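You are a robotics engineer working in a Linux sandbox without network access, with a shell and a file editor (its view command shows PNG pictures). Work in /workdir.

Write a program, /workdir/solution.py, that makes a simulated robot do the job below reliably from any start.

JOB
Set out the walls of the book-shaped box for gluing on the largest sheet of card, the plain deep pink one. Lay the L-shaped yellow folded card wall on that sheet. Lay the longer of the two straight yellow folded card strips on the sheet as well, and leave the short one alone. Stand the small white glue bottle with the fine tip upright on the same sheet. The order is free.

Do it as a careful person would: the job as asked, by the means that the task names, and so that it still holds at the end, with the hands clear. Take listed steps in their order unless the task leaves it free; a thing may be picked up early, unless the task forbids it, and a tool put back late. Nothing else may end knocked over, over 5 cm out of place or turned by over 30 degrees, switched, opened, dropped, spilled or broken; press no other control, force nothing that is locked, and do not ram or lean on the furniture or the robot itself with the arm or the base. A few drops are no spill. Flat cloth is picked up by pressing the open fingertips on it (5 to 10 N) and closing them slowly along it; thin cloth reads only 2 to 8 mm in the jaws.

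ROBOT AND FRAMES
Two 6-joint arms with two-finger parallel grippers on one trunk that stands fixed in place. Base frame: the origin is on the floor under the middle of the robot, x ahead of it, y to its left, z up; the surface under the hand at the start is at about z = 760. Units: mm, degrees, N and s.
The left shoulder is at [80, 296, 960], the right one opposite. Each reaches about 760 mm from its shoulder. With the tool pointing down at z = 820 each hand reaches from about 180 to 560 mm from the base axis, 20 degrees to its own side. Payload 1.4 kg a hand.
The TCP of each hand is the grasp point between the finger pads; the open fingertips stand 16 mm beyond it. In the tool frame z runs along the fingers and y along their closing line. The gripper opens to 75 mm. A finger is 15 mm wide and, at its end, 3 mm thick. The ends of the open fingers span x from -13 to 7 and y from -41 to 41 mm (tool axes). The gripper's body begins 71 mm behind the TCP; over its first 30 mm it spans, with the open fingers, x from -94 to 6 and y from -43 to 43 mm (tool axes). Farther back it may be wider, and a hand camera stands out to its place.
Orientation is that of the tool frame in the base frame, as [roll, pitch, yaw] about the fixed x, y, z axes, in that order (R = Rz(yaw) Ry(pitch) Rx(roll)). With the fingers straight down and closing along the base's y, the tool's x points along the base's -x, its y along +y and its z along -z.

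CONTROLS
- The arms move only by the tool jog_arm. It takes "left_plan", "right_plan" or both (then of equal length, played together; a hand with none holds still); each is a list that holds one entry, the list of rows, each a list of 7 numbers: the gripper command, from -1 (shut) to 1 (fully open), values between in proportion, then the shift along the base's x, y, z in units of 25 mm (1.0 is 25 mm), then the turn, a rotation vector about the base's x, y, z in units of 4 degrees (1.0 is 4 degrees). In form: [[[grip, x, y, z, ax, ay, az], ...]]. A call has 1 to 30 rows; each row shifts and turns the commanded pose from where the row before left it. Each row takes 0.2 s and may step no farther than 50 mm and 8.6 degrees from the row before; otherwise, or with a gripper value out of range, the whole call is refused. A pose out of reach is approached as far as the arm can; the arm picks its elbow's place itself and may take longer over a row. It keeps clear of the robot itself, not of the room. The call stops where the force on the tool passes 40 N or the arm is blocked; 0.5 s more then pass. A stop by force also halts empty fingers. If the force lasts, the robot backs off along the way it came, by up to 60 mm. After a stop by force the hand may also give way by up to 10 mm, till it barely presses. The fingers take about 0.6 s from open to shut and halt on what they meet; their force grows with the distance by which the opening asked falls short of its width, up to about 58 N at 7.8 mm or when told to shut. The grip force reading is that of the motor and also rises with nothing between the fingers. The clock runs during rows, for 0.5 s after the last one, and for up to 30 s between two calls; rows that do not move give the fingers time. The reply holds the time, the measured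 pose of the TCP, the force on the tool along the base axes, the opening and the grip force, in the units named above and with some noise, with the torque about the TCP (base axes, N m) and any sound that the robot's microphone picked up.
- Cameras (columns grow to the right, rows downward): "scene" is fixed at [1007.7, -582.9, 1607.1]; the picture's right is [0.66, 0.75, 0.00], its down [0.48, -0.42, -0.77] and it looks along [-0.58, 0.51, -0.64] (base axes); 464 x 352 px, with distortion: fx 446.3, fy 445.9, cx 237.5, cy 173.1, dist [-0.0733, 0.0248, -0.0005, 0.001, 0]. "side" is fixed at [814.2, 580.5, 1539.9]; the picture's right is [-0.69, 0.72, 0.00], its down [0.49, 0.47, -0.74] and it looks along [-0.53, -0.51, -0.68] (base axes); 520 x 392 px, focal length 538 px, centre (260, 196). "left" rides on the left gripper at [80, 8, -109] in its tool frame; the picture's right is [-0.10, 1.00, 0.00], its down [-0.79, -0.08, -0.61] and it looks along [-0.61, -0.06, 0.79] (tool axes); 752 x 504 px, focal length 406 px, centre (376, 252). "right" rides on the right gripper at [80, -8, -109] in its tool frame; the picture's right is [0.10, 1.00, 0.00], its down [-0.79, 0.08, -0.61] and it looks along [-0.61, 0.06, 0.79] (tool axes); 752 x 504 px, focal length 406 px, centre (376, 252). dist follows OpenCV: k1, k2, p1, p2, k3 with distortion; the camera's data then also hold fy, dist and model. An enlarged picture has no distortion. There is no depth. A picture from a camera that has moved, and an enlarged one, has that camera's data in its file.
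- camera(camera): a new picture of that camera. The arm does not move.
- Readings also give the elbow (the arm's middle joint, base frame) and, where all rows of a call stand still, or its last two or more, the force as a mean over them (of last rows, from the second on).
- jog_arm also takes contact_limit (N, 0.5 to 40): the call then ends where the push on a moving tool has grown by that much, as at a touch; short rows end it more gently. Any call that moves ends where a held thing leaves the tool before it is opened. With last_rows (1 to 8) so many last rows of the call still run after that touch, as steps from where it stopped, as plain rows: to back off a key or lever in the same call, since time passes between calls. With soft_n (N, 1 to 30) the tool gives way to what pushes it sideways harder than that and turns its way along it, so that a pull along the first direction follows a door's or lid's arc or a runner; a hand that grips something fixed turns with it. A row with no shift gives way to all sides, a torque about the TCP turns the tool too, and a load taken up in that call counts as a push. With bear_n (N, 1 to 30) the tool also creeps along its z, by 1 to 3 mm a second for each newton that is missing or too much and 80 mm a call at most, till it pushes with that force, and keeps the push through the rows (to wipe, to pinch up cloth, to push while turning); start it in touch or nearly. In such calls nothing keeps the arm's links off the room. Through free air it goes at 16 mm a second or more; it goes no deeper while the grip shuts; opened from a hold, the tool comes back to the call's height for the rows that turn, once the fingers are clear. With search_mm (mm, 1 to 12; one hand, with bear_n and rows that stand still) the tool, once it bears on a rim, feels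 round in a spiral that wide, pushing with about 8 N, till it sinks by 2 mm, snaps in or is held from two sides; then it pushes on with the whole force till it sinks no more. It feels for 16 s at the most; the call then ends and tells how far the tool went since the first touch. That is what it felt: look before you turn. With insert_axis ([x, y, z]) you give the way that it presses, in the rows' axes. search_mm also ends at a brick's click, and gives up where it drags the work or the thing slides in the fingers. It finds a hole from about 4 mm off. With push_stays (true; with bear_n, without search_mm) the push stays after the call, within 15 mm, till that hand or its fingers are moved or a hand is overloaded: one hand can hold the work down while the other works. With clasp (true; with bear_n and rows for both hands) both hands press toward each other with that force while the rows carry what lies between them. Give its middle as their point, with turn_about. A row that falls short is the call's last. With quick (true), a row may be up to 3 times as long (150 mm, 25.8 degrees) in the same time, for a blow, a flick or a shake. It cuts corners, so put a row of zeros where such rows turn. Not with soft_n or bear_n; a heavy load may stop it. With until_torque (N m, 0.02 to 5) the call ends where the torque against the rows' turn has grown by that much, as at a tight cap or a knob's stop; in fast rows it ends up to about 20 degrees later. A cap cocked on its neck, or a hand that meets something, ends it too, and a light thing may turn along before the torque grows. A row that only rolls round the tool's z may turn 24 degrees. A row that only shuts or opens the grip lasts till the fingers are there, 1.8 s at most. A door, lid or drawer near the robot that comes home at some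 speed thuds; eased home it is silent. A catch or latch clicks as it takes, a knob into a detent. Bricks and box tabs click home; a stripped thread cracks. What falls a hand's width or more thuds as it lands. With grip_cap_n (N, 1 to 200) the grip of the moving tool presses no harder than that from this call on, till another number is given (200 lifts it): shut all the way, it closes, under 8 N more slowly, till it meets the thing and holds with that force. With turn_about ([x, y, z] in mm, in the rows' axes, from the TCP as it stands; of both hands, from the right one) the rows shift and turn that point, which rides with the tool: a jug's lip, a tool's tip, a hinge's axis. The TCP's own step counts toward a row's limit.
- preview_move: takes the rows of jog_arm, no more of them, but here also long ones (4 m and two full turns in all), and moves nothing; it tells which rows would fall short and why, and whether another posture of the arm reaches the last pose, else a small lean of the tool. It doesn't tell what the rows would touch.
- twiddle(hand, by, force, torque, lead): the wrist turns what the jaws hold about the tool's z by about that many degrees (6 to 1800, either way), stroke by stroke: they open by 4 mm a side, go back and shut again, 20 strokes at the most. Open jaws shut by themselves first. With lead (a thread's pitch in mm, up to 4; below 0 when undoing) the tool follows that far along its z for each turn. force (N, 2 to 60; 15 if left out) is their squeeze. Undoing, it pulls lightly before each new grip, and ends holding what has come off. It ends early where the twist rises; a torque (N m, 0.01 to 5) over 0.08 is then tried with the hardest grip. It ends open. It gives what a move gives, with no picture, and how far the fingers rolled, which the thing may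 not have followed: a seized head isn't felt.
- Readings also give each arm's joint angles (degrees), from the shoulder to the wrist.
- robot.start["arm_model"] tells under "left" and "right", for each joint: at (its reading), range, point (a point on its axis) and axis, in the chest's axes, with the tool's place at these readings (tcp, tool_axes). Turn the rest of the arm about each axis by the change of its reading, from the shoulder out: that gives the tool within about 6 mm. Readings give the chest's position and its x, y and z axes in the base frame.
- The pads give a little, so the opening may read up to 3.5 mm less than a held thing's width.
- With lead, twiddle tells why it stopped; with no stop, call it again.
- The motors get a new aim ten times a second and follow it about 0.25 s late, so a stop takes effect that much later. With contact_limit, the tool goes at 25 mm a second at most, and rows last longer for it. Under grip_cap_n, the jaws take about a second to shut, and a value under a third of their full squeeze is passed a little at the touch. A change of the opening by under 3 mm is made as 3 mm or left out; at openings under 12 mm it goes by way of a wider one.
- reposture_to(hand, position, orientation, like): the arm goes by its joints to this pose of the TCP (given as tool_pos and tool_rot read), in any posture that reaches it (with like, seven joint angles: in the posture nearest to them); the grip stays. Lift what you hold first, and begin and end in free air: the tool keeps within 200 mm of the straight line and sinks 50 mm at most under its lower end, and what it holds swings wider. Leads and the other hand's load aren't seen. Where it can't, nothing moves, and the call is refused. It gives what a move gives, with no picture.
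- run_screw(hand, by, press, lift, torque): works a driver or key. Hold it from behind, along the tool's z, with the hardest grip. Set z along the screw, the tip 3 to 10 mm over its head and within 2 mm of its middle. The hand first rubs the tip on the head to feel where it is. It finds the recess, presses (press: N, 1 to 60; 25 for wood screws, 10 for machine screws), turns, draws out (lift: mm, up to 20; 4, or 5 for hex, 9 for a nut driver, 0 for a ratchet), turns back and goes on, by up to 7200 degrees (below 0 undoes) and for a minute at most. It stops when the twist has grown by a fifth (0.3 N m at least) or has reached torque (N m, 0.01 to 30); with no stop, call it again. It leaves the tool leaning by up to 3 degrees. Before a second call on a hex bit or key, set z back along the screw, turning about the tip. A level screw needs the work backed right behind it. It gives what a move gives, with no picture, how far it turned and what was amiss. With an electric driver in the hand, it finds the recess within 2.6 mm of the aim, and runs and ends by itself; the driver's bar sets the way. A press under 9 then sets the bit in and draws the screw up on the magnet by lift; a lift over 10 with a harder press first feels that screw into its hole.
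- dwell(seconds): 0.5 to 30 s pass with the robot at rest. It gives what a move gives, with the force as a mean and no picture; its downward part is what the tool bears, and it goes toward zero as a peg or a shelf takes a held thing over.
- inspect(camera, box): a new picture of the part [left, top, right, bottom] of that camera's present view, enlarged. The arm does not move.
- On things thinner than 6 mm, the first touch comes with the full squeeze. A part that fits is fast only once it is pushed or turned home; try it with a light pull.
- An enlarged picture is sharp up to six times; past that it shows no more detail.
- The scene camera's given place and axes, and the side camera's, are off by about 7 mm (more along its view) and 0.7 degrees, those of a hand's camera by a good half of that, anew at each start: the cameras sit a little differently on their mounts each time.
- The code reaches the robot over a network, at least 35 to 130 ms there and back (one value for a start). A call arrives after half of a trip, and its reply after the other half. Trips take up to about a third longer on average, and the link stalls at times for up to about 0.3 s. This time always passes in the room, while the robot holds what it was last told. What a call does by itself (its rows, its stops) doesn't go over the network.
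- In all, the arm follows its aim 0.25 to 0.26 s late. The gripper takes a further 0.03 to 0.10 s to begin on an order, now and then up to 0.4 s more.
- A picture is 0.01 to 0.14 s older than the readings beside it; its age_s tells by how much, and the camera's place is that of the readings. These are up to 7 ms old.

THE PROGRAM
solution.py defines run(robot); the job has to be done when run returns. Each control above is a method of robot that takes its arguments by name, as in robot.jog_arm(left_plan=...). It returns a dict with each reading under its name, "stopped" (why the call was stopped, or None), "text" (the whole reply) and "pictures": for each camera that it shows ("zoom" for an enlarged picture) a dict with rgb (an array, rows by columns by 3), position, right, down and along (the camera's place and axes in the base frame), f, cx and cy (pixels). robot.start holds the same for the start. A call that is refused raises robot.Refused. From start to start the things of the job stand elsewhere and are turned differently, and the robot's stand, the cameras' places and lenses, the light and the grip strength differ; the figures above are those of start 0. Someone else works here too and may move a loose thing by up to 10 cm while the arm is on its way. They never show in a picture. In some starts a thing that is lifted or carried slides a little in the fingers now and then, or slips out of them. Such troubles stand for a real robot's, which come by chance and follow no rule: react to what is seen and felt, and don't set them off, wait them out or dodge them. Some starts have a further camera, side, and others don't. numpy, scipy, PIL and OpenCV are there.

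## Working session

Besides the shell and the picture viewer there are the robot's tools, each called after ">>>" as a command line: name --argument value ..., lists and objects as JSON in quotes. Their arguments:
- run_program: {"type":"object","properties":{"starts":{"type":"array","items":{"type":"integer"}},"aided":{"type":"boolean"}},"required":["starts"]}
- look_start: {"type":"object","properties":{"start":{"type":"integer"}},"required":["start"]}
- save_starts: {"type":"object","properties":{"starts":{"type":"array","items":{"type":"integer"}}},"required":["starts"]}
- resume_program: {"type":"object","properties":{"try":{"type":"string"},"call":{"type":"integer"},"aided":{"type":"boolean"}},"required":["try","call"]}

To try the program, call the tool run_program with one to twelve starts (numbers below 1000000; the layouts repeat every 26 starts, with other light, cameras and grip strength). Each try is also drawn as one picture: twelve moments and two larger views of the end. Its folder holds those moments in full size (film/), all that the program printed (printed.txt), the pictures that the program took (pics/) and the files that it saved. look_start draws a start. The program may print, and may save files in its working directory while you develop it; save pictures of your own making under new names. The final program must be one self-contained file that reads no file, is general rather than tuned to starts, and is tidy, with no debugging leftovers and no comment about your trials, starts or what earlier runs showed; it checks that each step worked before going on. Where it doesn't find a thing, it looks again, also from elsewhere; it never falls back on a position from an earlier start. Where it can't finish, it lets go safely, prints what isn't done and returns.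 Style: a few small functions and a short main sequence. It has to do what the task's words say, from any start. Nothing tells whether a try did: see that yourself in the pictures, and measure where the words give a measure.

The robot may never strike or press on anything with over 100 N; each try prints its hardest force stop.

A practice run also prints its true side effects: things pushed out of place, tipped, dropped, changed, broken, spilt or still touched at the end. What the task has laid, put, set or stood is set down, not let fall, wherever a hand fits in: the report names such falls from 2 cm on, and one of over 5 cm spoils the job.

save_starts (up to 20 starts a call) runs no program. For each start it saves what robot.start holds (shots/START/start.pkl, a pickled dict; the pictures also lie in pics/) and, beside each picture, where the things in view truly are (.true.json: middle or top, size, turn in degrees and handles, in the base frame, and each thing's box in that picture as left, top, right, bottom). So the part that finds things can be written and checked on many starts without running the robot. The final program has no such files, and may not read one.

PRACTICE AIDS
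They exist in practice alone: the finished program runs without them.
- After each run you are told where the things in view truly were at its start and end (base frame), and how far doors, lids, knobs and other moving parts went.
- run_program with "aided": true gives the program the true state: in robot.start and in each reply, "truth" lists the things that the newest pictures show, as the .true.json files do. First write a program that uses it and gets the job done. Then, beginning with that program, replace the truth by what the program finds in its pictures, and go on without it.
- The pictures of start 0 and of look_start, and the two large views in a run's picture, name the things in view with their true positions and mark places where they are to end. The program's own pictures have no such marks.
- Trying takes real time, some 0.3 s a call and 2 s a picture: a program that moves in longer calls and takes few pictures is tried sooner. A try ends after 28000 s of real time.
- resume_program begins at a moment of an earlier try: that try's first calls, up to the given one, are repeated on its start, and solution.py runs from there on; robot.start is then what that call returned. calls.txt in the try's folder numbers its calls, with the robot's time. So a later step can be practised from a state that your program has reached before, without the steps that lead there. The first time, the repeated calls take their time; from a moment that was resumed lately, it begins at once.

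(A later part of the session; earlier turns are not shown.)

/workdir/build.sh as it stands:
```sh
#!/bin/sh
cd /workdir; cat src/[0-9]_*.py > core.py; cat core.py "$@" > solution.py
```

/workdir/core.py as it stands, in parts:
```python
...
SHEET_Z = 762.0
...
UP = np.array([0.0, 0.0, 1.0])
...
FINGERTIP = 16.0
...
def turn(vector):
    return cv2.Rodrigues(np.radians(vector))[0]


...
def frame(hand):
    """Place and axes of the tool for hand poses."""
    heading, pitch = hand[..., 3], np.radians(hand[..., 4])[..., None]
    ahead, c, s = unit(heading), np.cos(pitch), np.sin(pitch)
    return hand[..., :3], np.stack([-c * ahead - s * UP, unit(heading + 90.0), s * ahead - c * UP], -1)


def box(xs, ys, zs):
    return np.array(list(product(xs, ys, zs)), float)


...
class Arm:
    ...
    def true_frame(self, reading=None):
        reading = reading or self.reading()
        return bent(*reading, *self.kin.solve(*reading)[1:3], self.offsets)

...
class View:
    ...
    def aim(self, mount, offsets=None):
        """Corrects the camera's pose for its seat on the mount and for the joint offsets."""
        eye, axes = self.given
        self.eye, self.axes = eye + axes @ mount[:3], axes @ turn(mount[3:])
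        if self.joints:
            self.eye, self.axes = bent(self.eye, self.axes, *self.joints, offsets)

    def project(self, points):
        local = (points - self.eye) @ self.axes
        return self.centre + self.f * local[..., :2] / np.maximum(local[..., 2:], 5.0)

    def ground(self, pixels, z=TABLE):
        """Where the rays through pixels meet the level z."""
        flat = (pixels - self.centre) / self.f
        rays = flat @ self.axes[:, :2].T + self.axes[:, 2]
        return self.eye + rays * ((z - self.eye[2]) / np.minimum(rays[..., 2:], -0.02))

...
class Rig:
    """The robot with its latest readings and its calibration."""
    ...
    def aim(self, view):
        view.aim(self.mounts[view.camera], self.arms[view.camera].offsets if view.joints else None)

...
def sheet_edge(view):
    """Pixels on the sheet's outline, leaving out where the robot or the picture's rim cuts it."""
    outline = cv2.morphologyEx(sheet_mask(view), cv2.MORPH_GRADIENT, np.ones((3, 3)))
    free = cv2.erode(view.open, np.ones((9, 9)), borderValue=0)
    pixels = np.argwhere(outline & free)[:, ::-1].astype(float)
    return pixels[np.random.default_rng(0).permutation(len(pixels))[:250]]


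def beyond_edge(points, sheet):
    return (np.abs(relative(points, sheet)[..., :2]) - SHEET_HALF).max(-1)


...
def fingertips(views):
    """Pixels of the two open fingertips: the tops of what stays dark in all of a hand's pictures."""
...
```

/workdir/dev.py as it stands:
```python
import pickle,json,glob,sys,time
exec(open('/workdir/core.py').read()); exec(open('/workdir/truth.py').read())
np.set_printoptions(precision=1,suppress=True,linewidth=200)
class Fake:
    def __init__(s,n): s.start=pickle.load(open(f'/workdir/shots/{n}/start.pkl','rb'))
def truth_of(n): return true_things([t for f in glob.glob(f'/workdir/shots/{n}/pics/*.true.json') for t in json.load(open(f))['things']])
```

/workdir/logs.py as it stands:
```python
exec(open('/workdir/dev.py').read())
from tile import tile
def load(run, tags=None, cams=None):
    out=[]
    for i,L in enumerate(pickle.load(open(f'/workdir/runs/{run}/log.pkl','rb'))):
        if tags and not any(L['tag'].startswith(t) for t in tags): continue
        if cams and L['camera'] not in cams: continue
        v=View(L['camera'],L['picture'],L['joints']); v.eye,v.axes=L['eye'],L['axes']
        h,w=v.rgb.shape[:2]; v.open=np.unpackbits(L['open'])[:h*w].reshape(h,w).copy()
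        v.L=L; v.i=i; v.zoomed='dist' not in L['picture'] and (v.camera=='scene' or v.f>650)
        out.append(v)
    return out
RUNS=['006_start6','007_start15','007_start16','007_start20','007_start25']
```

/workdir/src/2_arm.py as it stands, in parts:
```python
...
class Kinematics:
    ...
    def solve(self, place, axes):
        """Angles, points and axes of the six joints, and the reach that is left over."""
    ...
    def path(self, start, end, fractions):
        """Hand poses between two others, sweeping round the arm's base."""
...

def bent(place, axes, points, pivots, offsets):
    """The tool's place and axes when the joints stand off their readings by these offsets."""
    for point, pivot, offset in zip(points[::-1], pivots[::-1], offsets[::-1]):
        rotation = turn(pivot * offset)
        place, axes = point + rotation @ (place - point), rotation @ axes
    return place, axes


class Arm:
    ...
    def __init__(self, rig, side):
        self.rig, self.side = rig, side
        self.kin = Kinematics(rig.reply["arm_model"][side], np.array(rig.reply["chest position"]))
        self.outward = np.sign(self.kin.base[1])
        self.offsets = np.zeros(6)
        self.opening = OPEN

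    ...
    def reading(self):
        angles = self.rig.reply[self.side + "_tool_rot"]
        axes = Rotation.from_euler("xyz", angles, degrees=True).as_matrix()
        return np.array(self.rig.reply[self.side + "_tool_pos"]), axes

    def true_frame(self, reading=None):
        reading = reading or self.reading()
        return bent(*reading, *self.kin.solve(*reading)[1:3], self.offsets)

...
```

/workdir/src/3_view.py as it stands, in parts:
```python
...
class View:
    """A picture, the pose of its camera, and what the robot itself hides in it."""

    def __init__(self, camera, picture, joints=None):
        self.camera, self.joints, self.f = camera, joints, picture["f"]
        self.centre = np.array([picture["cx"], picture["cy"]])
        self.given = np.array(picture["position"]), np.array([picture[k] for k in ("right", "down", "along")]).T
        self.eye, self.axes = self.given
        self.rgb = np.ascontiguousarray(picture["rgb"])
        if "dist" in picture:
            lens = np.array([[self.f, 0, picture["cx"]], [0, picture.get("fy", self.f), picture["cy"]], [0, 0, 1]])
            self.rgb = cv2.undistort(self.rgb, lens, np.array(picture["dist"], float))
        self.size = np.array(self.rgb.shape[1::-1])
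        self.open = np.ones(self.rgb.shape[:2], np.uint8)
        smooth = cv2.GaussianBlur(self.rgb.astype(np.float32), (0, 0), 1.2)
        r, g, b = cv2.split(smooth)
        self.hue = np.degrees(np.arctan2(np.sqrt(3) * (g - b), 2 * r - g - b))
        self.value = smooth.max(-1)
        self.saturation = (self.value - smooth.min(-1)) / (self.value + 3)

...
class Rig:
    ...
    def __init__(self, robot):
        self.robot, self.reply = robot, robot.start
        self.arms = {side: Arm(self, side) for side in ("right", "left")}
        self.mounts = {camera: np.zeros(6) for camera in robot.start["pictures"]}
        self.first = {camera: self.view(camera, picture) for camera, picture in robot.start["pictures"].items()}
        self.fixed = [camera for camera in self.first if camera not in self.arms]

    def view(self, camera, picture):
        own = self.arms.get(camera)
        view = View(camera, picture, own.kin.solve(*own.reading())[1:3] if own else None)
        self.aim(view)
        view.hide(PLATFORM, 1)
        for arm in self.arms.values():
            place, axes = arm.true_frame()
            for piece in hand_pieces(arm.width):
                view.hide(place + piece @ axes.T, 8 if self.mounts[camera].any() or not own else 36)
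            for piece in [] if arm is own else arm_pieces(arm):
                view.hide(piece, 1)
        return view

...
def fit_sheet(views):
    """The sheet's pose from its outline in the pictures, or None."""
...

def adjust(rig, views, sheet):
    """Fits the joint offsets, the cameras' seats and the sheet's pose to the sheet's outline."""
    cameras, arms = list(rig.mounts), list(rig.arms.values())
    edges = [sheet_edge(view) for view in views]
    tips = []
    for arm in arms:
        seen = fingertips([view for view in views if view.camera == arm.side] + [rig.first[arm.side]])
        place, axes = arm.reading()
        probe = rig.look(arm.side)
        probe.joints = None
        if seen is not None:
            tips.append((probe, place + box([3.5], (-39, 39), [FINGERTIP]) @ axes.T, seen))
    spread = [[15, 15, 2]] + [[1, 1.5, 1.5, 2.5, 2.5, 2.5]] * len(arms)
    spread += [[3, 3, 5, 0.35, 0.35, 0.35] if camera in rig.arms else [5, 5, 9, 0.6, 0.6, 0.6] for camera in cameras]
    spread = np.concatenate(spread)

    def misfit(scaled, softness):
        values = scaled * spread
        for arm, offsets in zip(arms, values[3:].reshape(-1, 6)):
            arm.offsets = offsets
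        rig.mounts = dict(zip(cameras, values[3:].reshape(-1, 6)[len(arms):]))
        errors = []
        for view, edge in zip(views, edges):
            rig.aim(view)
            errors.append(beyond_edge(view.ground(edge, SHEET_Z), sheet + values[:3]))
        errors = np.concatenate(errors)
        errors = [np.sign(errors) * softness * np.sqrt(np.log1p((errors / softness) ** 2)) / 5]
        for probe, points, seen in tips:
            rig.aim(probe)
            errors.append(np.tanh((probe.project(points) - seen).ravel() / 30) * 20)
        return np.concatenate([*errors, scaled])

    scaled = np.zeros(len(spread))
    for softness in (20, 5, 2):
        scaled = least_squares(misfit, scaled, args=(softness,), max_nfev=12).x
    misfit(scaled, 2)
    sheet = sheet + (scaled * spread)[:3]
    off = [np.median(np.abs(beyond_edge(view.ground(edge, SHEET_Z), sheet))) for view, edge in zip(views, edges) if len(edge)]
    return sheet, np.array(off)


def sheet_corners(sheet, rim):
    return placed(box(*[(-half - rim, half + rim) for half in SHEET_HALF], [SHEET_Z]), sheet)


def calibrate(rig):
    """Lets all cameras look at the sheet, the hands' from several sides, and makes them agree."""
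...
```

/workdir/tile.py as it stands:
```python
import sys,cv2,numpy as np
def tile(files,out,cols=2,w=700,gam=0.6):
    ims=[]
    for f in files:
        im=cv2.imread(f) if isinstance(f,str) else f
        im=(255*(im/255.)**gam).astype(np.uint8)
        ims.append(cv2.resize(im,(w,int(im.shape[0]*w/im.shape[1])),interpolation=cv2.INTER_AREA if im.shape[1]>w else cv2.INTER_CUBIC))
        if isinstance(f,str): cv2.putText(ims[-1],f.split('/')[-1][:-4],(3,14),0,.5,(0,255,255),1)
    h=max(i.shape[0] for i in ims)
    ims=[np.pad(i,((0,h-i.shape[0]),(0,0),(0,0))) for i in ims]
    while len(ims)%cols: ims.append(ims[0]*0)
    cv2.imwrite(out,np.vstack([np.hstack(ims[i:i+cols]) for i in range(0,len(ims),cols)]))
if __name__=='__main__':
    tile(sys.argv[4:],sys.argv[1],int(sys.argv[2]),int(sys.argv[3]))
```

View /workdir/v/a.png

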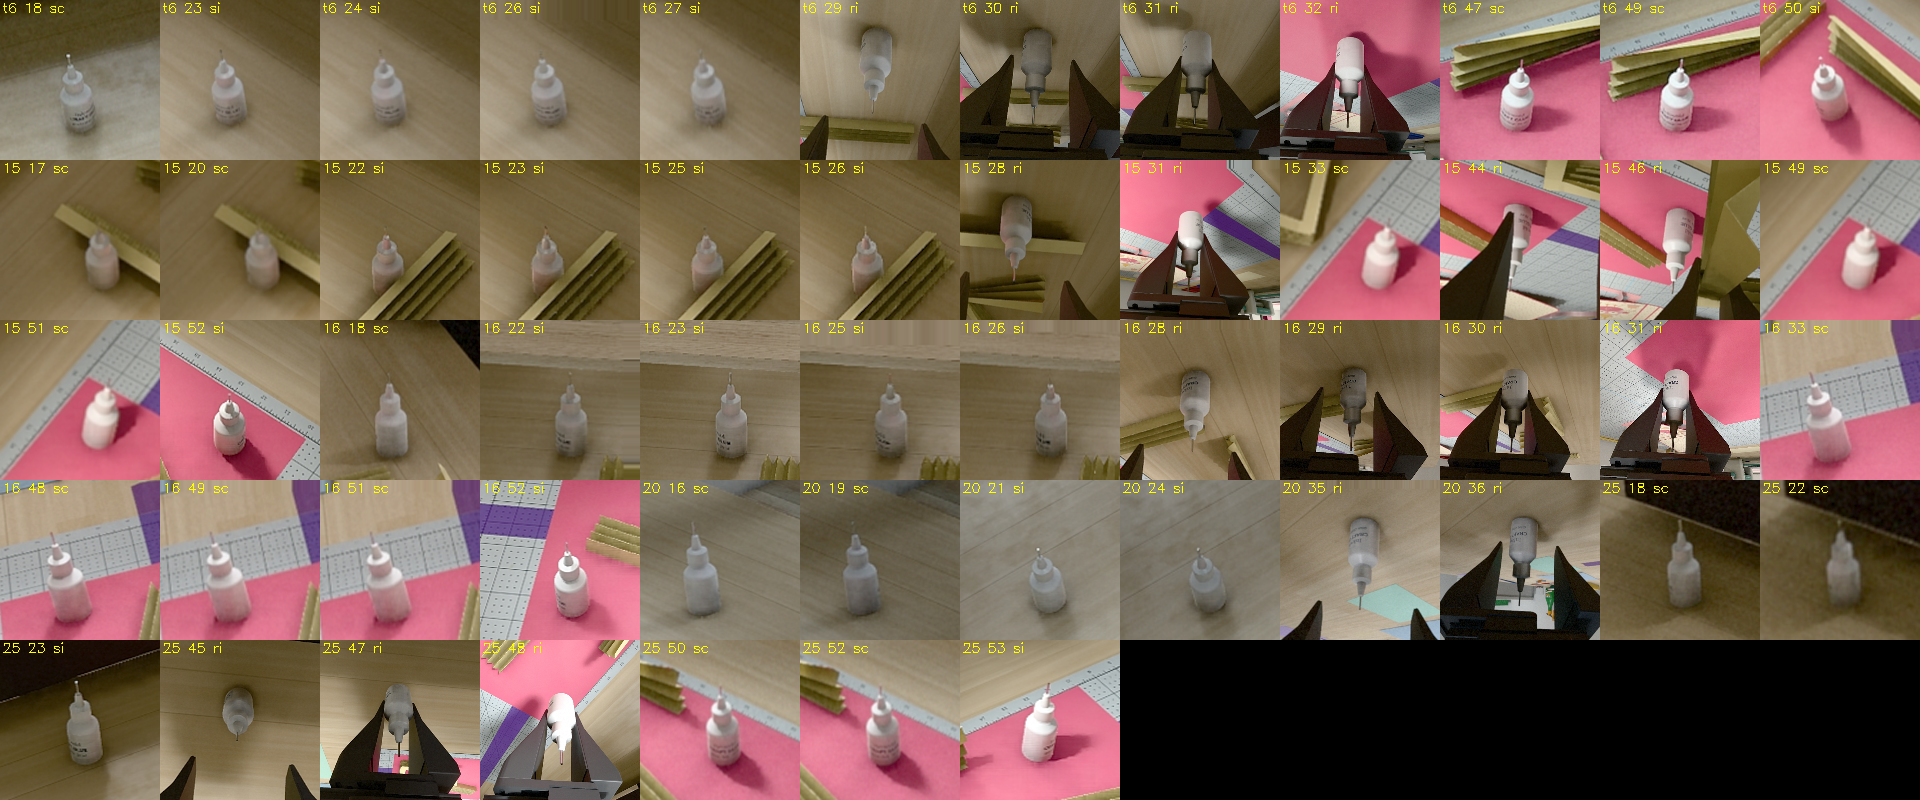

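```bash
cd /workdir && grep -h -A1 "^calib" runs/00[67]*/printed.txt | cut -c1-520; cat > t.py <<'E'
exec(open('logs.py').read())
for r in RUNS:
    V=load(r,['calib']); 
    S=V[-1].L['truth']['sheet of card']; sheet=np.array([*S['centre'][:2],S['yaw']]); print(r,S['centre'],S['size'],S['yaw'])
    for v in V:
        e=sheet_edge(v)
        if len(e)<200 or v.i<4: continue
        sp=np.array([15,15,15,3,3,3.]) if v.joints else np.array([5,5,9,.6,.6,.6])
        def f(p,soft):
            p=p*sp; v.eye=v.given[0]+p[:3]; v.axes=turn(p[3:])@v.given[1]
            d=beyond_edge(v.ground(e,SHEET_Z),sheet); return np.r_[np.sign(d)*soft*np.sqrt(np.log1p((d/soft)**2)),p/sp*.7]
        p=np.zeros(6)
        for soft in(20,5,1.5): p=least_squares(f,p,args=(soft,)).x
        res=f(p,1.5)[:-6]
        print('  ',v.i,v.camera,v.given[0].round(0),(p*sp).round(1),'res %.2f'%np.median(abs(res)))
E
python3 t.py
```

```text
calib [ 5.406e+02 -7.000e+00 -3.000e-01] [0.7 0.8 0.8 0.9 0.9 0.8 0.7 0.9 0.8 1.1] {'right': array([-0.4, -0.4,  1. , -1.6, -1.6, -1.7]), 'left': array([ 0.2, -0.6,  1. , -2.9, -1.9,  1.2])} {'scene': array([ 0.2,  1.7,  6.6, -0.1, -0. ,  0.4]), 'right': array([ 3.3,  3. , -5.4,  0.2,  0.3,  0.1]), 'left': array([ 0.4, -1. , -3.7, -0.2,  0.1,  0. ]), 'side': array([-5.3,  0.8, -2.1, -0.2, -0.7,  0.9])}
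true sheet [530.   0.   0.]
--
calib [ 6.014e+02 -1.462e+02  3.000e-01] [0.9 0.7 0.7 1.2 0.7 0.8 0.9 0.9 0.9] {'right': array([ 0.1,  0.1, -0.2, -4.3,  0.9, -3.2]), 'left': array([ 1. ,  0.5, -0.2, -2.2,  0.6,  0.2])} {'scene': array([ 9. , -0.1, 10. , -0.3,  1. , -0.4]), 'right': array([-1.3,  3.3,  0.8, -0.1,  0. , -0.1]), 'left': array([ 1.1,  4.9,  4.4, -0.2, -0.1, -0.1]), 'side': array([-3.1,  4.2, -6. , -0.8, -0.4,  0. ])}
true sheet [ 580. -150.    0.]
--
calib [ 640.7 -128.   -44.6] [0.7 0.6 0.7 1.1 0.7 0.8 1.2 0.6 1. ] {'right': array([ 0.5, -0. , -0.2, -3.4, -1.6,  0.3]), 'left': array([ 0.9,  0.5, -0.3, -2.5, -1.4,  0. ])} {'scene': array([ -1.7,   6.2, -17.5,  -0.2,  -0.9,  -0.3]), 'right': array([ 3.6,  2.3, -6.6,  0.1,  0.1, -0. ]), 'left': array([ 1.3,  1. ,  4.5, -0.2,  0.5,  0.2]), 'side': array([ 3.6,  3.9, -9.4, -0.2,  0.5, -0.4])}
true sheet [ 622. -127.  -45.]
--
calib [ 6.958e+02 -4.500e+00 -1.000e-01] [0.8 0.8 0.8 0.9 1.  0.7 0.9 1. ] {'right': array([ 0. ,  0.1,  0.1, -2.2, -1.7,  0.3]), 'left': array([-0.4, -0.2,  0.5, -4.1,  0.4,  1.4])} {'scene': array([-4.4,  1.6, -7.6, -0.2, -0.4, -0.1]), 'right': array([ 4.1,  0.5,  2.3, -0.1,  0.3,  0.1]), 'left': array([-3.6,  2.6,  1.5,  0.1,  0.1,  0.2]), 'side': array([ 1.1,  2.7, -7.2, -0.6,  0.3,  0.2])}
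true sheet [680.   0.   0.]
--
calib [ 5.301e+02 -1.475e+02  1.000e-01] [0.8 0.7 0.8 0.9 0.8 0.6 1.1 0.6 0.8 1. ] {'right': array([ 1.2, -0.6,  0.9, -0.3, -1.9, -1.2]), 'left': array([ 2.2,  0.2,  1.2,  1.9, -2.6,  1.5])} {'scene': array([-0.6,  2.2, -7. , -0.6, -0.4,  0.2]), 'right': array([-0.2, -0.8, -1.3, -0. , -0. , -0.1]), 'left': array([-0.8, -4. ,  3.4,  0. ,  0.2,  0.1]), 'side': array([ 0.7, -0.6,  2.6,  0.2, -0. , -0.2])}
true sheet [ 530. -150.    0.]
006_start6 [530.0, 0.0, 762.0] [210.0, 297.0, 0.0] 0.0
   4 scene [ 920. -256. 1420.] [-9.3 10.1 -5.6 -0.4  0.2 -0.2] res 1.26
   5 side [ 737.  360. 1538.] [ 2.  -5.2  5.4  0.  -0.4 -0.2] res 1.05
   6 scene [ 920. -256. 1420.] [-10.    7.1 -11.6  -0.    0.4  -0.1] res 0.67
   7 side [ 737.  360. 1538.] [ 4.2 -8.   6.7  0.1 -0.4 -0.5] res 0.67
   8 right [ 258.   54. 1006.] [-9.3  7.6 -0.4 -1.3 -1.6  1.2] res 0.71
   9 right [ 313. -144.  946.] [-11.3   1.7   4.   -1.5  -1.3   0.8] res 0.71
   10 right [ 439. -199. 1036.] [-8.8  1.9  8.7 -1.8 -1.4  1.2] res 0.72
   11 right [370. -60. 980.] [-8.   2.4  3.8 -1.2 -1.1  1.1] res 0.45
   12 left [ 278.  -48. 1031.] [-12.3  -2.3  -0.1  -2.   -0.8  -0.5] res 0.59
   13 left [310. 150. 947.] [-10.2   4.2  -1.3  -1.9  -1.7  -1.2] res 0.64
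   14 left [ 436.  210. 1035.] [-5.9  6.4 -0.8 -2.5 -1.7 -0.7] res 0.62
   15 left [372.  68. 978.] [-12.8   1.8  -1.9  -2.   -1.9  -0.1] res 0.68
007_start15 [580.0, -150.0, 762.0] [210.0, 297.0, 0.0] 0.0
   4 scene [ 721. -564. 1512.] [  3.5  12.5 -12.7   0.1   0.5  -0.2] res 1.42
   5 side [ 844.  189. 1550.] [  3.  -14.2   1.3   0.8   0.1  -0.6] res 0.98
   6 scene [ 721. -564. 1512.] [-4.4 11.3 -8.8  0.1  0.  -0.3] res 0.84
   7 side [ 844.  189. 1550.] [ 0.4 -5.1 -3.   0.2  0.  -0.3] res 0.70
   8 right [ 348.  -34. 1028.] [-12.6  -1.7   0.5   1.8  -3.3   3.1] res 0.62
   9 right [ 322. -231.  949.] [-5.  -0.2  1.8  0.1 -4.6  2.9] res 0.69
   10 right [ 428. -321. 1035.] [-2.3 -0.9 -0.2  0.5 -5.1  3.1] res 0.65
   11 right [ 421. -168.  992.] [-9.6 -3.2 -4.5  1.1 -4.5  2.8] res 0.53
   12 left [288. -71. 980.] [-3.3 -5.  -0.9 -1.  -1.7  0.7] res 0.80
   13 left [379.  28. 945.] [-4.1 -5.1  1.3 -0.6 -1.4  0.8] res 0.76
   14 left [491. 136. 948.] [-5.8 -1.4  2.5 -0.4 -1.6  0.7] res 0.74
007_start16 [622.0, -127.0, 762.0] [210.0, 297.0, 0.0] -45.0
   4 scene [1115.  388. 1402.] [ 8.8 -0.3  9.7  0.1 -0.2  0.3] res 1.28
   5 side [ 985. -450. 1402.] [-2.  -1.9 -2.2  0.4  0.1 -0.3] res 0.88
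   6 scene [1115.  388. 1402.] [ 9.8 -2.  -0.7 -0.1  0.3  0.4] res 0.68
   7 side [ 985. -450. 1402.] [-2.8 -1.3 -1.2  0.3  0.1 -0.3] res 0.48
   8 right [ 369.   -4. 1005.] [-13.7  15.5   1.1   1.   -4.1  -0.5] res 0.67
   9 right [ 368. -212.  948.] [-15.9   9.7   3.2  -0.   -3.7  -0.8] res 0.80
   10 right [ 457. -317. 1015.] [-16.6   2.5   5.2  -0.8  -3.6  -0.5] res 0.64
   11 right [ 428. -149.  963.] [-14.9  13.4   2.2  -0.2  -3.7  -1.1] res 0.56
   12 left [309. -66. 950.] [-5.9 -1.2 -6.5 -2.2 -1.4  0.1] res 0.80
   13 left [411.  37. 954.] [-4.3 -1.8 -5.3 -1.9 -1.7  0.3] res 0.47
   14 left [514. 152. 939.] [-4.5 -1.4 -3.4 -2.1 -1.9  0.4] res 0.69
007_start20 [680.0, 0.0, 762.0] [210.0, 297.0, 0.0] 0.0
   4 scene [1082.  596. 1343.] [  3.    5.3 -13.3  -0.3   1.    0.3] res 1.52
   5 side [ 874. -410. 1546.] [ 2.7 -5.4 -5.1  0.3  0.2 -0.1] res 1.34
   6 scene [1082.  596. 1343.] [-0.6  3.  -0.2  0.1  0.2  0.2] res 0.68
   7 side [ 874. -410. 1546.] [-1.1  1.3  0.8 -0.2  0.  -0.2] res 0.73
   8 right [375.  -2. 980.] [-7.   9.1 -3.5  0.7 -2.6 -0.5] res 0.57
   9 right [ 440. -122.  946.] [-10.   12.4  -1.5  -0.3  -2.1  -1. ] res 0.69
   10 right [ 516. -256.  947.] [-10.8   6.8   1.3  -0.8  -1.7  -0.7] res 0.82
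   11 left [376.   0. 977.] [-6.8 -8.  -0.7 -1.  -3.2 -1.1] res 0.67
   12 left [439. 122. 948.] [-7.7 -8.4  0.4 -0.1 -3.9 -0.9] res 0.82
   13 left [516. 256. 944.] [-6.1 -3.5  3.1  0.3 -4.5 -1. ] res 0.81
007_start25 [530.0, -150.0, 762.0] [210.0, 297.0, 0.0] 0.0
   4 scene [ 911.  267. 1384.] [ 6.3  5.2 -6.1 -0.4 -0.5  0.3] res 1.26
   5 side [ 893. -514. 1383.] [ 1.5 -1.  -4.4  0.3  0.4  0.1] res 1.20
   6 scene [ 911.  267. 1384.] [ 4.3  1.1  5.   0.  -0.9  0.2] res 0.74
   7 side [ 893. -514. 1383.] [-1.1 -1.7 -3.7  0.4  0.3  0.1] res 0.63
   8 right [ 298.  -53. 1047.] [-6.9  0.1 -2.4 -2.2 -0.8  1.6] res 0.60
   9 right [ 260. -240.  953.] [-4.7  0.7  0.1 -2.6 -0.7  0.8] res 0.71
   10 right [ 368. -325. 1032.] [-2.3  0.3  6.1 -2.4 -0.5  1.5] res 0.71
   11 right [ 379. -171. 1007.] [-5.7  1.9  0.2 -2.4 -0.7  1.5] res 0.49
   12 left [ 193. -143.  951.] [  9.3  13.5 -10.8   3.    3.2   0.4] res 0.81
   13 left [327.  41. 945.] [ 4.  13.3 -6.8  1.5  3.7 -0.4] res 0.47
   14 left [450. 111. 997.] [ 4.  12.4 -7.4  0.4  4.1  0. ] res 0.56
   15 left [336. -35. 942.] [ 6.7 15.7 -6.9  1.5  3.7 -0.1] res 0.44
```

```bash
cd /workdir && cat > t.py <<'E'
exec(open('logs.py').read())
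rig=Rig(Fake(0))
for r in RUNS[1:]:
    V=load(r); 
    S=[v for v in V if v.L['tag']=='calib'][-1].L['truth']['sheet of card']; sheet=np.array([*S['centre'][:2],S['yaw']]); print(r)
    for side,arm in rig.arms.items():
        H=[v for v in V if v.camera==side and v.L['tag']=='calib']; probe=H[-1]
        seen=fingertips(H[:-1]); pl,ax=probe.L['reading']; pts=pl+box([3.5],(-39,39),[16])@ax.T; probe.joints=None
        U=H[1:-1]+[v for v in V if v.camera==side and v.L['tag'].startswith('move')][:1]; E=[sheet_edge(v) for v in U]
        for sp in (np.array([1,1.5,1.5,2.5,2.5,2.5,3,3,5,.35,.35,.35]),np.array([4,4,4,4,4,4,3,3,3,.35,.35,.35])):
            def f(p,soft,raw=False):
                q=p*sp; d=[]
                for v,e in zip(U,E): v.aim(q[6:],q[:6]); d.append(beyond_edge(v.ground(e,SHEET_Z),sheet))
                if raw: return [np.median(abs(x)) for x in d]
                d=np.concatenate(d); probe.aim(q[6:])
                return np.r_[np.sign(d)*soft*np.sqrt(np.log1p((d/soft)**2))/5,(probe.project(pts)-seen).ravel()*.66,p]
            p=np.zeros(12)
            for soft in(20,5,2): R=least_squares(f,p,args=(soft,)); p=R.x
            arm.offsets=(p*sp)[:6]
            err=[arm.true_frame(frame(np.array(h,float)))[0]-h[:3] for h in([350,arm.outward*150,780,0,20],[550,0,780,0,25])]
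            print('  ',side,(p*sp).round(1),'cost %.1f'%R.cost,np.array(f(p,2,True)),'tips',R.fun[-16:-12]/.66,'tcp err',*err)
E
python3 t.py
```

```text
007_start15
   right [-0.3 -1.9  2.6 -3.9  1.5 -3.6 -1.5  3.1  1.3 -0.1  0.2 -0.2] cost 167.8 [ 5.9 11.8  1.7  1.4  1.2] tips [ 0.2  1.3 -2.1  0.4] tcp err [1.4 0.6 3. ] [8.  3.3 7.7]
   right [-0.3 -2.2  3.5 -4.5  1.9 -3.5  0.1  4.2 -0.4  0.3 -0.4 -0.4] cost 162.6 [ 5.3 13.3  1.7  1.4  1.4] tips [ 2.5  1.5 -2.6  0.8] tcp err [-1.7  0.6  1.8] [6.8 4.4 6.6]
   left [-0.6 -1.6  3.3 -3.1  0.7 -0.8 -0.2  5.5  0.8 -0.1  0.4  0.2] cost 64.2 [1.  1.  0.9] tips [ 2.8  0.8 -2.7  0.7] tcp err [-6.8  1.3 -1.7] [-0.4 -5.7  0.6]
   left [-0.6 -2.5  5.2 -4.4  0.7 -0.7 -0.2  5.8  1.7  0.1  0.4  0.2] cost 59.2 [1.1 1.  0.8] tips [ 2.   0.7 -2.3  0.5] tcp err [-11.4   4.1  -2.6] [-0.6 -5.2  0.9]
007_start16
   right [ 1.6 -0.7  0.9 -2.6 -1.8  1.8  5.4  2.3 -9.9  0.  -0.6 -0.3] cost 128.2 [1.5 4.4 0.7 1.3 2.7] tips [ 3.7  0.9 -2.5  1.3] tcp err [3.9 8.1 2.6] [ 1.4 15.5  5.1]
   right [ 1.7 -1.   1.3 -2.8 -1.9  1.8  5.7  2.4 -8.5  0.2 -0.7 -0.4] cost 128.9 [1.7 4.7 0.8 1.3 2.5] tips [ 2.9  0.7 -1.5  1.4] tcp err [2.7 8.1 2.7] [ 0.9 16.5  5.9]
   left [ 0.  -2.2  4.9 -4.6 -1.2 -0.3  1.8  0.5 -0.7 -0.6  0.2  0.2] cost 72.4 [1.7 1.  1.1] tips [ 5.2  0.1 -4.3  1.5] tcp err [-10.9   2.   -3.3] [ 0.7 -4.5 -0.8]
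   left [ 0.  -3.2  6.9 -5.8 -1.1 -0.3  2.1  0.8  1.  -0.4  0.1  0.1] cost 63.2 [2.  0.9 1.1] tips [ 4.1 -0.1 -2.9  1.2] tcp err [-16.1   5.1  -4. ] [ 0.2 -3.7  0.2]
007_start20
   right [ 1.3  0.1  0.  -1.1 -2.1  1.4  5.3 -0.2 -4.9 -0.6 -0.1 -0. ] cost 113.0 [1.1 1.6 1.8 2.7] tips [ 5.9  0.9 -5.2  0.5] tcp err [2.9 4.4 0.3] [-0.5  9.5  0.2]
   right [ 1.4  0.1  0.1 -1.1 -2.2  1.5  5.4 -0.2 -4.6 -0.6 -0.1 -0. ] cost 112.5 [1.1 1.7 1.9 2.6] tips [ 5.7  0.9 -4.9  0.6] tcp err [2.7 4.5 0.3] [-0.7  9.8  0.4]
   left [-0.9 -3.1  5.5 -5.9  0.4  1.1 -4.8  3.1 -2.8  0.1  0.5  0.4] cost 75.2 [1.3 1.  1.2] tips [ 4.2  1.  -4.7  0.9] tcp err [-7.5  0.7  0.2] [  2.9 -10.3   6.2]
   left [-0.9 -4.4  7.9 -7.6  0.3  1.1 -4.8  3.6 -0.7  0.4  0.6  0.3] cost 61.6 [1.2 1.  1.1] tips [ 2.4  0.9 -3.6  0.6] tcp err [-13.9   4.2  -0.6] [ 2.3 -9.8  7.5]
007_start25
   right [ 0.8 -0.1  0.2  0.2 -1.9 -1.3 -0.4 -1.1 -3.1 -0.2  0.1 -0. ] cost 84.8 [0.7 1.2 0.8 0.7 1.5] tips [ 2.1  0.5 -2.9  0. ] tcp err [-1.4 -2.7 -0. ] [-2.7  0.7  0.3]
   right [ 0.9 -0.2  0.3  0.2 -1.9 -1.2 -0.4 -1.1 -2.9 -0.2  0.1 -0. ] cost 84.5 [0.7 1.2 0.8 0.8 1.5] tips [ 2.   0.6 -2.8  0.1] tcp err [-1.5 -2.6  0.1] [-2.9  1.   0.6]
   left [ 2.   0.2  1.1  1.8 -2.6  1.5 -0.7 -3.9  4.3  0.1  0.1  0.1] cost 54.5 [1.1 0.7 0.8 1. ] tips [-1.5 -0.5  0.9 -0.5] tcp err [-13.1  12.4  -6.2] [-4.9 19.3 -9.9]
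   left [ 2.1  0.2  1.1  1.8 -2.6  1.6 -0.6 -3.9  4.2  0.1  0.1  0.1] cost 52.3 [1.1 0.7 0.8 1. ] tips [-1.4 -0.6  0.9 -0.5] tcp err [-13.2  12.5  -6.2] [ -4.8  19.6 -10. ]
```

```bash
cd /workdir && cat > t.py <<'E'
exec(open('logs.py').read())
rig=Rig(Fake(0))
J=np.full(6,3.);M=np.array([3,3,4,.35,.35,.35]);Z=1e-6
models={'A':np.r_[J,M,[Z]*3,[Z]*3,[Z]*3],'base':np.r_[J,M,[10]*3,[Z]*3,[Z]*3],'tool':np.r_[J,M,[Z]*3,[10]*3,[Z]*3],'sag':np.r_[J,M,[Z]*3,[Z]*3,[3]*3]}
for r in RUNS[1:]:
    V=load(r); 
    S=[v for v in V if v.L['tag']=='calib'][-1].L['truth']['sheet of card']; sheet=np.array([*S['centre'][:2],S['yaw']]); print(r)
    for side,arm in rig.arms.items():
        H=[v for v in V if v.camera==side and v.L['tag']=='calib']; probe=H[-1]
        seen=fingertips(H[:-1]); pl,ax=probe.L['reading']; pts=pl+box([3.5],(-39,39),[16])@ax.T; probe.joints=None
        U=H[1:-1]+[v for v in V if v.camera==side and v.L['tag'].startswith('move') and v.L['width']>30 and len(sheet_edge(v))>200 and v.L['reading'][0][2]>820]; E=[sheet_edge(v) for v in U]
        for name,sp in models.items():
            def f(p,soft,raw=False):
                q=p*sp; d=[]
                for v,e in zip(U,E):
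                    o=q[:6].copy(); P=v.joints[0]; tcp=v.L['reading'][0]
                    for k in(1,2,3): o[k]+=q[17+k]*(np.cross(P[5]-P[k] if k<3 else tcp-P[k],-UP)@v.joints[1][k]/300-(1 if k<3 else 0))
                    v.aim(q[6:12],o); v.eye=v.eye+q[12:15]+v.L['reading'][1]@q[15:18]; d.append(beyond_edge(v.ground(e,SHEET_Z),sheet))
                if raw: return [np.median(abs(x)) for x in d]
                d=np.concatenate(d); probe.aim(q[6:12])
                return np.r_[np.sign(d)*soft*np.sqrt(np.log1p((d/soft)**2))/5,(probe.project(pts)-seen).ravel()*.66,p]
            p=np.zeros(len(sp))
            for soft in(20,5,2): R=least_squares(f,p,args=(soft,)); p=R.x
            q=p*sp
            print('  ',side[0],name,'cost %.1f'%R.cost,q[:6],q[6:9],q[12:][sp[12:]>Z],np.array(f(p,2,True)))
E
python3 t.py
```

```text
007_start15
   r A cost 311.7 [ 1.7 -1.8  1.  -1.9  0.2 -1.2] [ 1.5  3.6 -2. ] [] [ 1.5  3.4  1.2  7.3  1.7 13.6  4.4]
   r base cost 171.7 [-0.   0.3 -0.9 -3.9  0.8 -3.1] [-1.4  3.4 -0.9] [-22.2  -2.2  -2.6] [0.7 1.3 0.7 0.8 0.9 2.2 1.4]
   r tool cost 280.5 [ 0.9 -3.2 -1.4  0.5  0.5 -2.5] [1.5 1.5 2.5] [17.5  2.3 20.5] [ 1.5  4.2  1.4  4.7  1.6 14.5  2.2]
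   r sag cost 212.8 [ 0.4 -4.1  4.8 -5.7  0.9 -2.8] [-1.1  4.6 -4.1] [ 2.5 -1.6 -1. ] [1.8 1.3 1.2 1.9 1.  3.4 2.9]
   l A cost 60.3 [-0.6 -2.3  4.8 -4.1  0.7 -0.7] [-0.2  5.7  1.6] [] [1.1 0.9 0.8]
   l base cost 55.7 [ 0.   0.1  1.4 -3.2  0.7 -0.2] [0.6 5.1 3.4] [-11.8   2.3   3.8] [0.8 0.9 0.8]
   l tool cost 54.9 [-0.2 -1.5  1.5 -1.4  0.5 -0.4] [0.3 4.7 4. ] [ 8.4 -2.8  2.5] [0.8 1.  0.9]
   l sag cost 60.1 [-0.6 -1.6  5.  -3.9  0.7 -0.7] [-0.1  5.7  1.7] [-1.3  0.9 -1.3] [1.1 0.9 0.8]
007_start16
   r A cost 185.2 [ 1.8 -1.3  1.9 -3.5 -1.7  1.5] [ 6.5  2.9 -7.3] [] [1.9 4.4 1.5 1.6 2.3 3.  0.7]
   r base cost 116.0 [ 0.5  0.6  0.4 -4.3 -1.8  1. ] [ 4.3  2.7 -7.5] [-18.3   3.2   8.1] [0.7 1.1 0.8 0.9 1.3 1.7 0.7]
   r tool cost 161.1 [ 0.9 -0.7 -3.2  1.2 -1.3  1.2] [ 6.1  0.7 -4.6] [16.5  3.9 10.4] [1.3 2.7 1.3 2.2 1.8 3.7 0.8]
   r sag cost 154.6 [ 1.8 -2.9  3.1 -4.3 -2.   1.6] [ 5.3  3.3 -6.8] [ 1.5 -3.1 -0.8] [1.8 1.2 1.  1.6 2.2 2.7 0.7]
   l A cost 65.3 [ 0.  -3.   6.5 -5.5 -1.1 -0.3] [2.  0.7 0.7] [] [2.  0.9 1. ]
   l base cost 51.6 [ 0.3  0.2 -0.2 -2.2 -1.4 -0.1] [1.3 1.  3.9] [-12.6   6.4  -2.6] [1.2 0.6 0.9]
   l tool cost 51.3 [-0.  -2.2  2.7 -2.5 -1.2 -0.3] [1.7 0.2 4.9] [10.3  0.3  2.1] [1.1 0.8 1. ]
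   l sag cost 64.1 [ 0.1 -4.3  6.7 -5.5 -1.3 -0.2] [1.8 1.1 1. ] [ 1.7  0.9 -0.6] [1.9 0.8 1. ]
007_start20
   r A cost 164.4 [ 1.5  0.2 -0.4 -0.7 -2.3  2.1] [ 5.7  0.2 -3.9] [] [1.1 2.3 2.8 2.6 2.8]
   r base cost 130.4 [ 1.6  0.6 -1.6 -0.9 -1.9  1.4] [ 4.6  0.6 -0.1] [ -6.9 -11.   -3.3] [1.  1.2 1.  2.1 3. ]
   r tool cost 148.9 [ 1.2 -0.3 -3.   2.2 -2.2  1.7] [ 5.2 -0.7  2.2] [13.1  2.5  8.9] [0.9 1.7 2.3 2.1 3.4]
   r sag cost 131.6 [ 1.  -2.2  3.2 -3.9 -1.6  1. ] [ 5.7  1.1 -1.7] [0.8 1.7 3.3] [1.  0.7 1.2 2.3 1.8]
   l A cost 64.8 [-0.9 -4.1  7.4 -7.2  0.3  1.1] [-4.8  3.5 -1.2] [] [1.2 1.1 1.1]
   l base cost 48.5 [-0.1  0.  -0.3 -3.6  0.4  1.6] [-3.3  2.5  2. ] [-19.1   1.5  -1.5] [0.7 1.  1. ]
   l tool cost 49.5 [-0.5 -3.1  2.  -2.4  0.3  1.3] [-3.7  2.3  2.8] [14.7 -1.9  7.7] [0.8 1.1 1. ]
   l sag cost 62.6 [-0.9 -3.5  7.7 -6.4  0.5  1. ] [-4.4  3.3 -0.9] [-1.3 -1.4 -4.1] [1.  0.9 1.1]
007_start25
   r A cost 214.5 [ 0.7  0.4 -0.2  0.5 -1.8 -1.3] [-0.4 -1.3 -4.5] [] [ 0.8  1.5  0.9  0.7  1.1 34.5  1.2]
   r base cost 203.6 [ 0.2  0.3 -1.1  1.6 -2.  -1.5] [-0.1 -1.8 -6. ] [ 0.8  6.1 -5.1] [ 0.7  1.2  1.1  0.7  0.9 29.6  1.3]
   r tool cost 195.8 [ 0.7  1.  -0.1 -0.1 -1.8 -1.5] [ 0.8 -1.7  0.1] [ 1.5  2.6 -9.8] [ 1.   1.2  0.9  0.7  1.4 29.1  1. ]
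   r sag cost 204.1 [ 0.8  0.5 -0.2  0.8 -1.8 -1.4] [ 0.3 -1.5 -3.8] [-0.3  2.8 -0. ] [ 1.1  1.   0.8  1.   1.2 30.8  1.1]
   l A cost 52.3 [ 2.1  0.2  1.2  1.8 -2.6  1.6] [-0.6 -3.9  4.3] [] [1.1 0.7 0.8 1. ]
   l base cost 49.9 [ 2.3 -0.3  0.9  2.7 -2.6  1.7] [-0.9 -4.1  2.7] [ 1.1 -4.6 -5.8] [1.  0.6 0.8 0.9]
   l tool cost 50.2 [ 2.   0.5  1.5  1.3 -2.5  1.4] [-0.6 -3.9  2.4] [-3.4  0.6 -2.1] [1.1 0.8 0.8 0.8]
   l sag cost 49.3 [ 2.   1.3 -0.   2.4 -2.6  1.5] [-0.9 -4.3  3.5] [-0.7 -0.2  0.4] [1.  0.6 0.9 0.9]
```

```bash
cd /workdir && python3 - <<'E'
import re
s=open('src/2_arm.py').read()
s=s.replace('''def bent(place, axes, points, pivots, offsets):
    """The tool's place and axes when the joints stand off their readings by these offsets."""
    for point, pivot, offset in zip(points[::-1], pivots[::-1], offsets[::-1]):
        rotation = turn(pivot * offset)
        place, axes = point + rotation @ (place - point), rotation @ axes
    return place, axes
''','''def bent(place, axes, points, pivots, offsets):
    """The tool's place and axes for six offsets of the joints and three of the arm's base."""
    for point, pivot, offset in zip(points[::-1], pivots[::-1], offsets[5::-1]):
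        rotation = turn(pivot * offset)
        place, axes = point + rotation @ (place - point), rotation @ axes
    return place + offsets[6:], axes
''').replace("self.offsets = np.zeros(6)","self.offsets = np.zeros(9)")
open('src/2_arm.py','w').write(s)
E
./build.sh; cat > t.py <<'E'
exec(open('logs.py').read())
rig=Rig(Fake(0))
sp=np.array([1,1,1,3,3,3,15,15,15,3,3,4,.35,.35,.35])
for r in RUNS[1:]:
    V=load(r); 
    S=[v for v in V if v.L['tag']=='calib'][-1].L['truth']['sheet of card']; sheet=np.array([*S['centre'][:2],S['yaw']]); print(r)
    for side,arm in rig.arms.items():
        H=[v for v in V if v.camera==side and v.L['tag']=='calib']; probe=H[-1]
        seen=fingertips(H[:-1]); pl,ax=probe.L['reading']; pts=pl+box([3.5],(-39,39),[16])@ax.T; probe.joints=None
        U=H[1:-1]; E=[sheet_edge(v) for v in U]
        def f(p,soft,raw=False):
            q=p*sp; d=[]
            for v,e in zip(U,E):
                v.aim(q[9:],q[:9]); d.append(beyond_edge(v.ground(e,SHEET_Z),sheet))
            if raw: return [np.median(abs(x)) for x in d]
            d=np.concatenate(d); probe.aim(q[9:])
            return np.r_[np.sign(d)*soft*np.sqrt(np.log1p((d/soft)**2))/5,(probe.project(pts)-seen).ravel()*.66,p]
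        p=np.zeros(len(sp))
        for soft in(20,5,2): R=least_squares(f,p,args=(soft,)); p=R.x
        q=p*sp; arm.offsets=q[:9]; rd=H[0].L['reading']
        err=[arm.true_frame(frame(np.array(h,float)))[0]-h[:3] for h in([350,arm.outward*150,780,0,0],[350,arm.outward*150,780,0,20],[550,0,780,0,25])]
        print('  ',side[0],'cost %.1f'%R.cost,q[:6],q[6:9],q[9:12],'start',rd[0].round(),arm.true_frame(rd)[0]-rd[0],*err)
E
python3 t.py
```

```text
007_start15
   r cost 55.5 [-0.2  0.2  0.2 -4.9  0.9 -3.2] [-23.7  -1.2   3. ] [-1.4  3.4  1.4] start [ 308. -292.  936.] [-3.9 -1.5 -1.6] [-6.8  5.4 -0.9] [-7.8  6.6  5.1] [-8.1  7.2  5.3]
   l cost 55.5 [ 0.2  0.5  0.5 -2.7  0.7 -0.2] [-13.7   2.1   3.3] [0.8 4.9 3.6] start [270.  34. 977.] [-5.3 -2.7 -3.1] [-7.2  2.1 -2.7] [-7.5  1.8  0.7] [-6.   1.2 -1.5]
007_start16
   r cost 51.3 [-0.1 -0.  -0.1 -3.7 -1.6  0.2] [-22.3   5.9   0.6] [ 3.5  2.3 -5.7] start [ 336. -202.  936.] [-5.7  6.1 -1.8] [-5.6  8.2 -1.6] [-5.9  9.4  4. ] [-6.6 10.2  5.5]
   l cost 51.1 [ 0.3  0.1 -0.1 -2.3 -1.4 -0.1] [-12.7   6.5  -2.4] [1.3 1.  4. ] start [334. 515. 937.] [-3.1  9.9 -4.5] [-4.6  0.  -3.7] [-5.1 -0.6 -1.2] [-5.4 -0.  -1.1]
007_start20
   r cost 50.3 [ 0.3  0.3  0.5 -2.7 -1.7  0.5] [-14.4   1.7   3.5] [4.3 0.5 2. ] start [ 369. -134.  936.] [-5.   2.9 -2.3] [-6.7  1.9 -1.7] [-6.9  2.4  2.2] [-6.8  4.6  1.1]
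   l cost 47.4 [ 0.   0.1 -0.2 -3.7  0.3  1.7] [-20.    0.4  -0.6] [-3.3  2.5  2.1] start [264. 463. 964.] [-6.7 11.9 -1.7] [-4.  -4.1 -2.7] [-4.5 -5.3  2.6] [-5.7 -5.8  3.7]
007_start25
   r cost 59.0 [ 0.2 -0.5  0.8 -0.3 -1.9 -1.9] [-3.3  5.2  0.2] [-0.3 -0.8 -1.1] start [ 316. -312.  980.] [-5.5 -1.  -0.5] [-3.6 -1.5  0.1] [-3.6 -1.7  0.7] [-1.9  0.1  2. ]
   l cost 51.9 [ 1.8 -0.4  0.7  3.  -2.6  1.4] [ 4.5 -1.4 -7.7] [-1.1 -4.1  2.6] start [273.  18. 937.] [-2.9 12.5 -4.5] [-8.5  8.1 -3.9] [-9.1  9.6 -9.6] [ -2.4  16.3 -10.3]
```

```bash
cd /workdir && python3 - <<'E'
s=open('src/3_view.py').read()
a=s.index('def adjust'); b=s.index('def sheet_corners')
s=s[:a]+'''def adjust(rig, views, sheet):
    """Fits the arms' offsets, the cameras' seats and the sheet's pose to the sheet's outline."""
    cameras, arms = list(rig.mounts), list(rig.arms.values())
    edges = [sheet_edge(view) for view in views]
    seen = {side: fingertips([view for view in views if view.camera == side] + [rig.first[side]]) for side in rig.arms}
    spread = [[25, 25, 3]] + [[0.7, 0.7, 0.7, 3, 3, 3, 6, 6, 5]] * len(arms)
    spread += [[3, 3, 4, 0.35, 0.35, 0.35] if camera in rig.arms else [5, 5, 9, 0.6, 0.6, 0.6] for camera in cameras]
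    spread = np.concatenate(spread)

    def edge_errors(scaled):
        shift, offsets, mounts = np.split(scaled * spread, [3, 3 + 9 * len(arms)])
        for arm, values in zip(arms, offsets.reshape(-1, 9)):
            arm.calibrate(values[:6], values[6:])
        rig.mounts = dict(zip(cameras, mounts.reshape(-1, 6)))
        for view in views:
            rig.aim(view)
        return [beyond_edge(view.ground(edge, SHEET_Z), sheet + shift) for view, edge in zip(views, edges)]

    def misfit(scaled, softness):
        errors = np.concatenate(edge_errors(scaled))
        errors = [np.sign(errors) * softness * np.sqrt(np.log1p((errors / softness) ** 2)) / 5]
        for side, pixels in seen.items():
            if pixels is not None:
                view = rig.first[side]
                rig.aim(view)
                place, axes = rig.arms[side].true_frame(view.tool)
                tips = view.project(place + box([3.5], (-39, 39), [FINGERTIP]) @ axes.T)
                errors.append(np.tanh((tips - pixels).ravel() / 30) * 20)
        return np.concatenate([*errors, scaled])

    scaled = np.zeros(len(spread))
    for softness in (20, 5, 2):
        scaled = least_squares(misfit, scaled, args=(softness,), max_nfev=15).x
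    off = [np.median(np.abs(errors)) for errors in edge_errors(scaled) if len(errors)]
    return sheet + (scaled * spread)[:3], np.array(off)


'''+s[b:]
s=s.replace('''    def __init__(self, camera, picture, joints=None):
        self.camera, self.joints, self.f = camera, joints, picture["f"]
''','''    def __init__(self, camera, picture, arm=None):
        self.camera, self.f = camera, picture["f"]
        self.tool = arm and arm.reading()
        self.joints = arm and arm.kin.solve(*self.tool)[1:3]
''').replace("View(camera, picture, own.kin.solve(*own.reading())[1:3] if own else None)","View(camera, picture, own)")
open('src/3_view.py','w').write(s)
s=open('src/2_arm.py').read()
s=s.replace('''    def true_frame(self, reading=None):''','''    def calibrate(self, angles, error):
        """Takes the joints' offsets, and the error that remains in the middle of the workspace."""
        middle = frame(np.array([350.0, 200 * self.outward, 850, 0, 0]))
        self.offsets = np.append(angles, np.zeros(3))
        self.offsets[6:] = middle[0] + error - self.true_frame(middle)[0]

    def true_frame(self, reading=None):''')
open('src/2_arm.py','w').write(s)
s=open('logs.py').read()
s=s.replace("v=View(L['camera'],L['picture'],L['joints']);","v=View(L['camera'],L['picture']); v.joints=L['joints']; v.tool=L.get('reading');")
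s+='''
def recal(run):
    """re-run the calibration on a log; returns rig, views, sheet, true sheet"""
    import os
    V=load(run); rig=Rig(Fake(0)); C=[v for v in V if v.L['tag']=='calib']
    cams=list(dict.fromkeys(v.camera for v in C)); rig.first={c:[v for v in C if v.camera==c][0] for c in cams}; rig.mounts={c:np.zeros(6) for c in cams}; rig.fixed=[c for c in cams if c not in rig.arms]
    S=C[-1].L['truth']['sheet of card']; true=np.array([*S['centre'][:2],S['yaw']])
    f=f'/workdir/runs/{run}/recal.pkl'
    if os.path.exists(f):
        sheet,off,o,rig.mounts=pickle.load(open(f,'rb'))
        for a,x in zip(rig.arms.values(),o): a.offsets=x
    else:
        U=[v for v in C if v is not rig.first[v.camera] and (v.zoomed or v.joints and v.tool[0][0]>200)]
        for v in V: rig.aim(v)
        sheet=fit_sheet([v for v in U if v.zoomed]); t=time.time()
        sheet,off=adjust(rig,U,sheet); print('adjust %.1fs'%(time.time()-t))
        pickle.dump((sheet,off,[a.offsets for a in rig.arms.values()],rig.mounts),open(f,'wb'))
    for v in V: rig.aim(v)
    rig.off=off
    return rig,V,sheet,true
'''
open('logs.py','w').write(s)
E
./build.sh; cat > t.py <<'E'
exec(open('logs.py').read())
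for r in RUNS[1:]:
    rig,V,sheet,true=recal(r); print(r,sheet-true,rig.off,[a.offsets for a in rig.arms.values()],[m[:3] for m in rig.mounts.values()])
    U=[v for v in V if v.joints and v.L['tag'].startswith('move') and v.L['width']>30 and len(sheet_edge(v))>200 and v.L['reading'][0][2]>820]
    print('   held-out',np.array([np.median(abs(beyond_edge(v.ground(sheet_edge(v),SHEET_Z),sheet))) for v in U]))
E
python3 t.py
```

```text
adjust 1.8s
007_start15 [ 4.3 -3.8  0.1] [0.9 0.6 0.7 1.3 0.7 0.7 0.8 1.  0.8] [array([ -0.1,   0.2,   0.1,  -4.9,   0.9,  -3.3, -19.1,  -5.3,   3.4]), array([ 0.2,  0.5,  0.3, -2.5,  0.7, -0.2, -9.7, -1.8,  2.9])] [array([ 2.5, -0.5, 10.1]), array([-1.5,  2.8,  1.4]), array([0.5, 4.9, 3.5]), array([-2.3,  0.6,  4.1])]
   held-out [3.4 3.1 1.3]
adjust 1.7s
007_start16 [ 2.1 -2.   0.1] [0.7 0.5 0.8 1.  0.8 0.7 1.2 0.6 0.9] [array([  0. ,   0. ,  -0.1,  -3.7,  -1.5,   0.1, -20.3,   2.3,   0.7]), array([  0.2,   0.3,  -0.1,  -2.4,  -1.4,  -0.2, -10.8,   4.9,  -1. ])] [array([-2.3,  2. , -6.3]), array([ 4.2,  2.4, -5.6]), array([1.5, 0.8, 4. ]), array([-0.1,  0.4, -0.5])]
   held-out [7.2 3.9 1.4]
adjust 1.7s
007_start20 [ 3.6 -0.6 -0.1] [0.7 0.8 0.7 0.9 1.  0.7 1.  1. ] [array([  0.2,   0.3,   0.2,  -2.4,  -1.7,   0.4, -11.1,   2.5,   2.7]), array([  0. ,   0.2,  -0.1,  -4. ,   0.3,   1.7, -16.9,   0.4,   1.1])] [array([ 0. ,  0.7, -3.3]), array([4.8, 0.1, 1.8]), array([-3.1,  2.5,  2.3]), array([ 0.3,  0.4, -1. ])]
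   held-out [ 4.4 11.5]
adjust 2.0s
007_start25 [ 1.3 -1.4 -0.3] [0.9 0.7 0.7 1.  0.8 0.6 1.  0.6 0.9 1.1] [array([-0.1, -0.4,  0.5, -0. , -1.9, -1.8, -2. ,  5.7, -0.6]), array([ 1.1, -0.3,  0.5,  3.2, -2.6,  1. , 11.7,  2.7, -7.9])] [array([-3.6,  2.4, -5.7]), array([ 0.4, -1.4, -1.5]), array([-2.1, -4.1,  2.3]), array([-1.7, -0.4,  0. ])]
   held-out [ 2.7 37.4  7.9]
```

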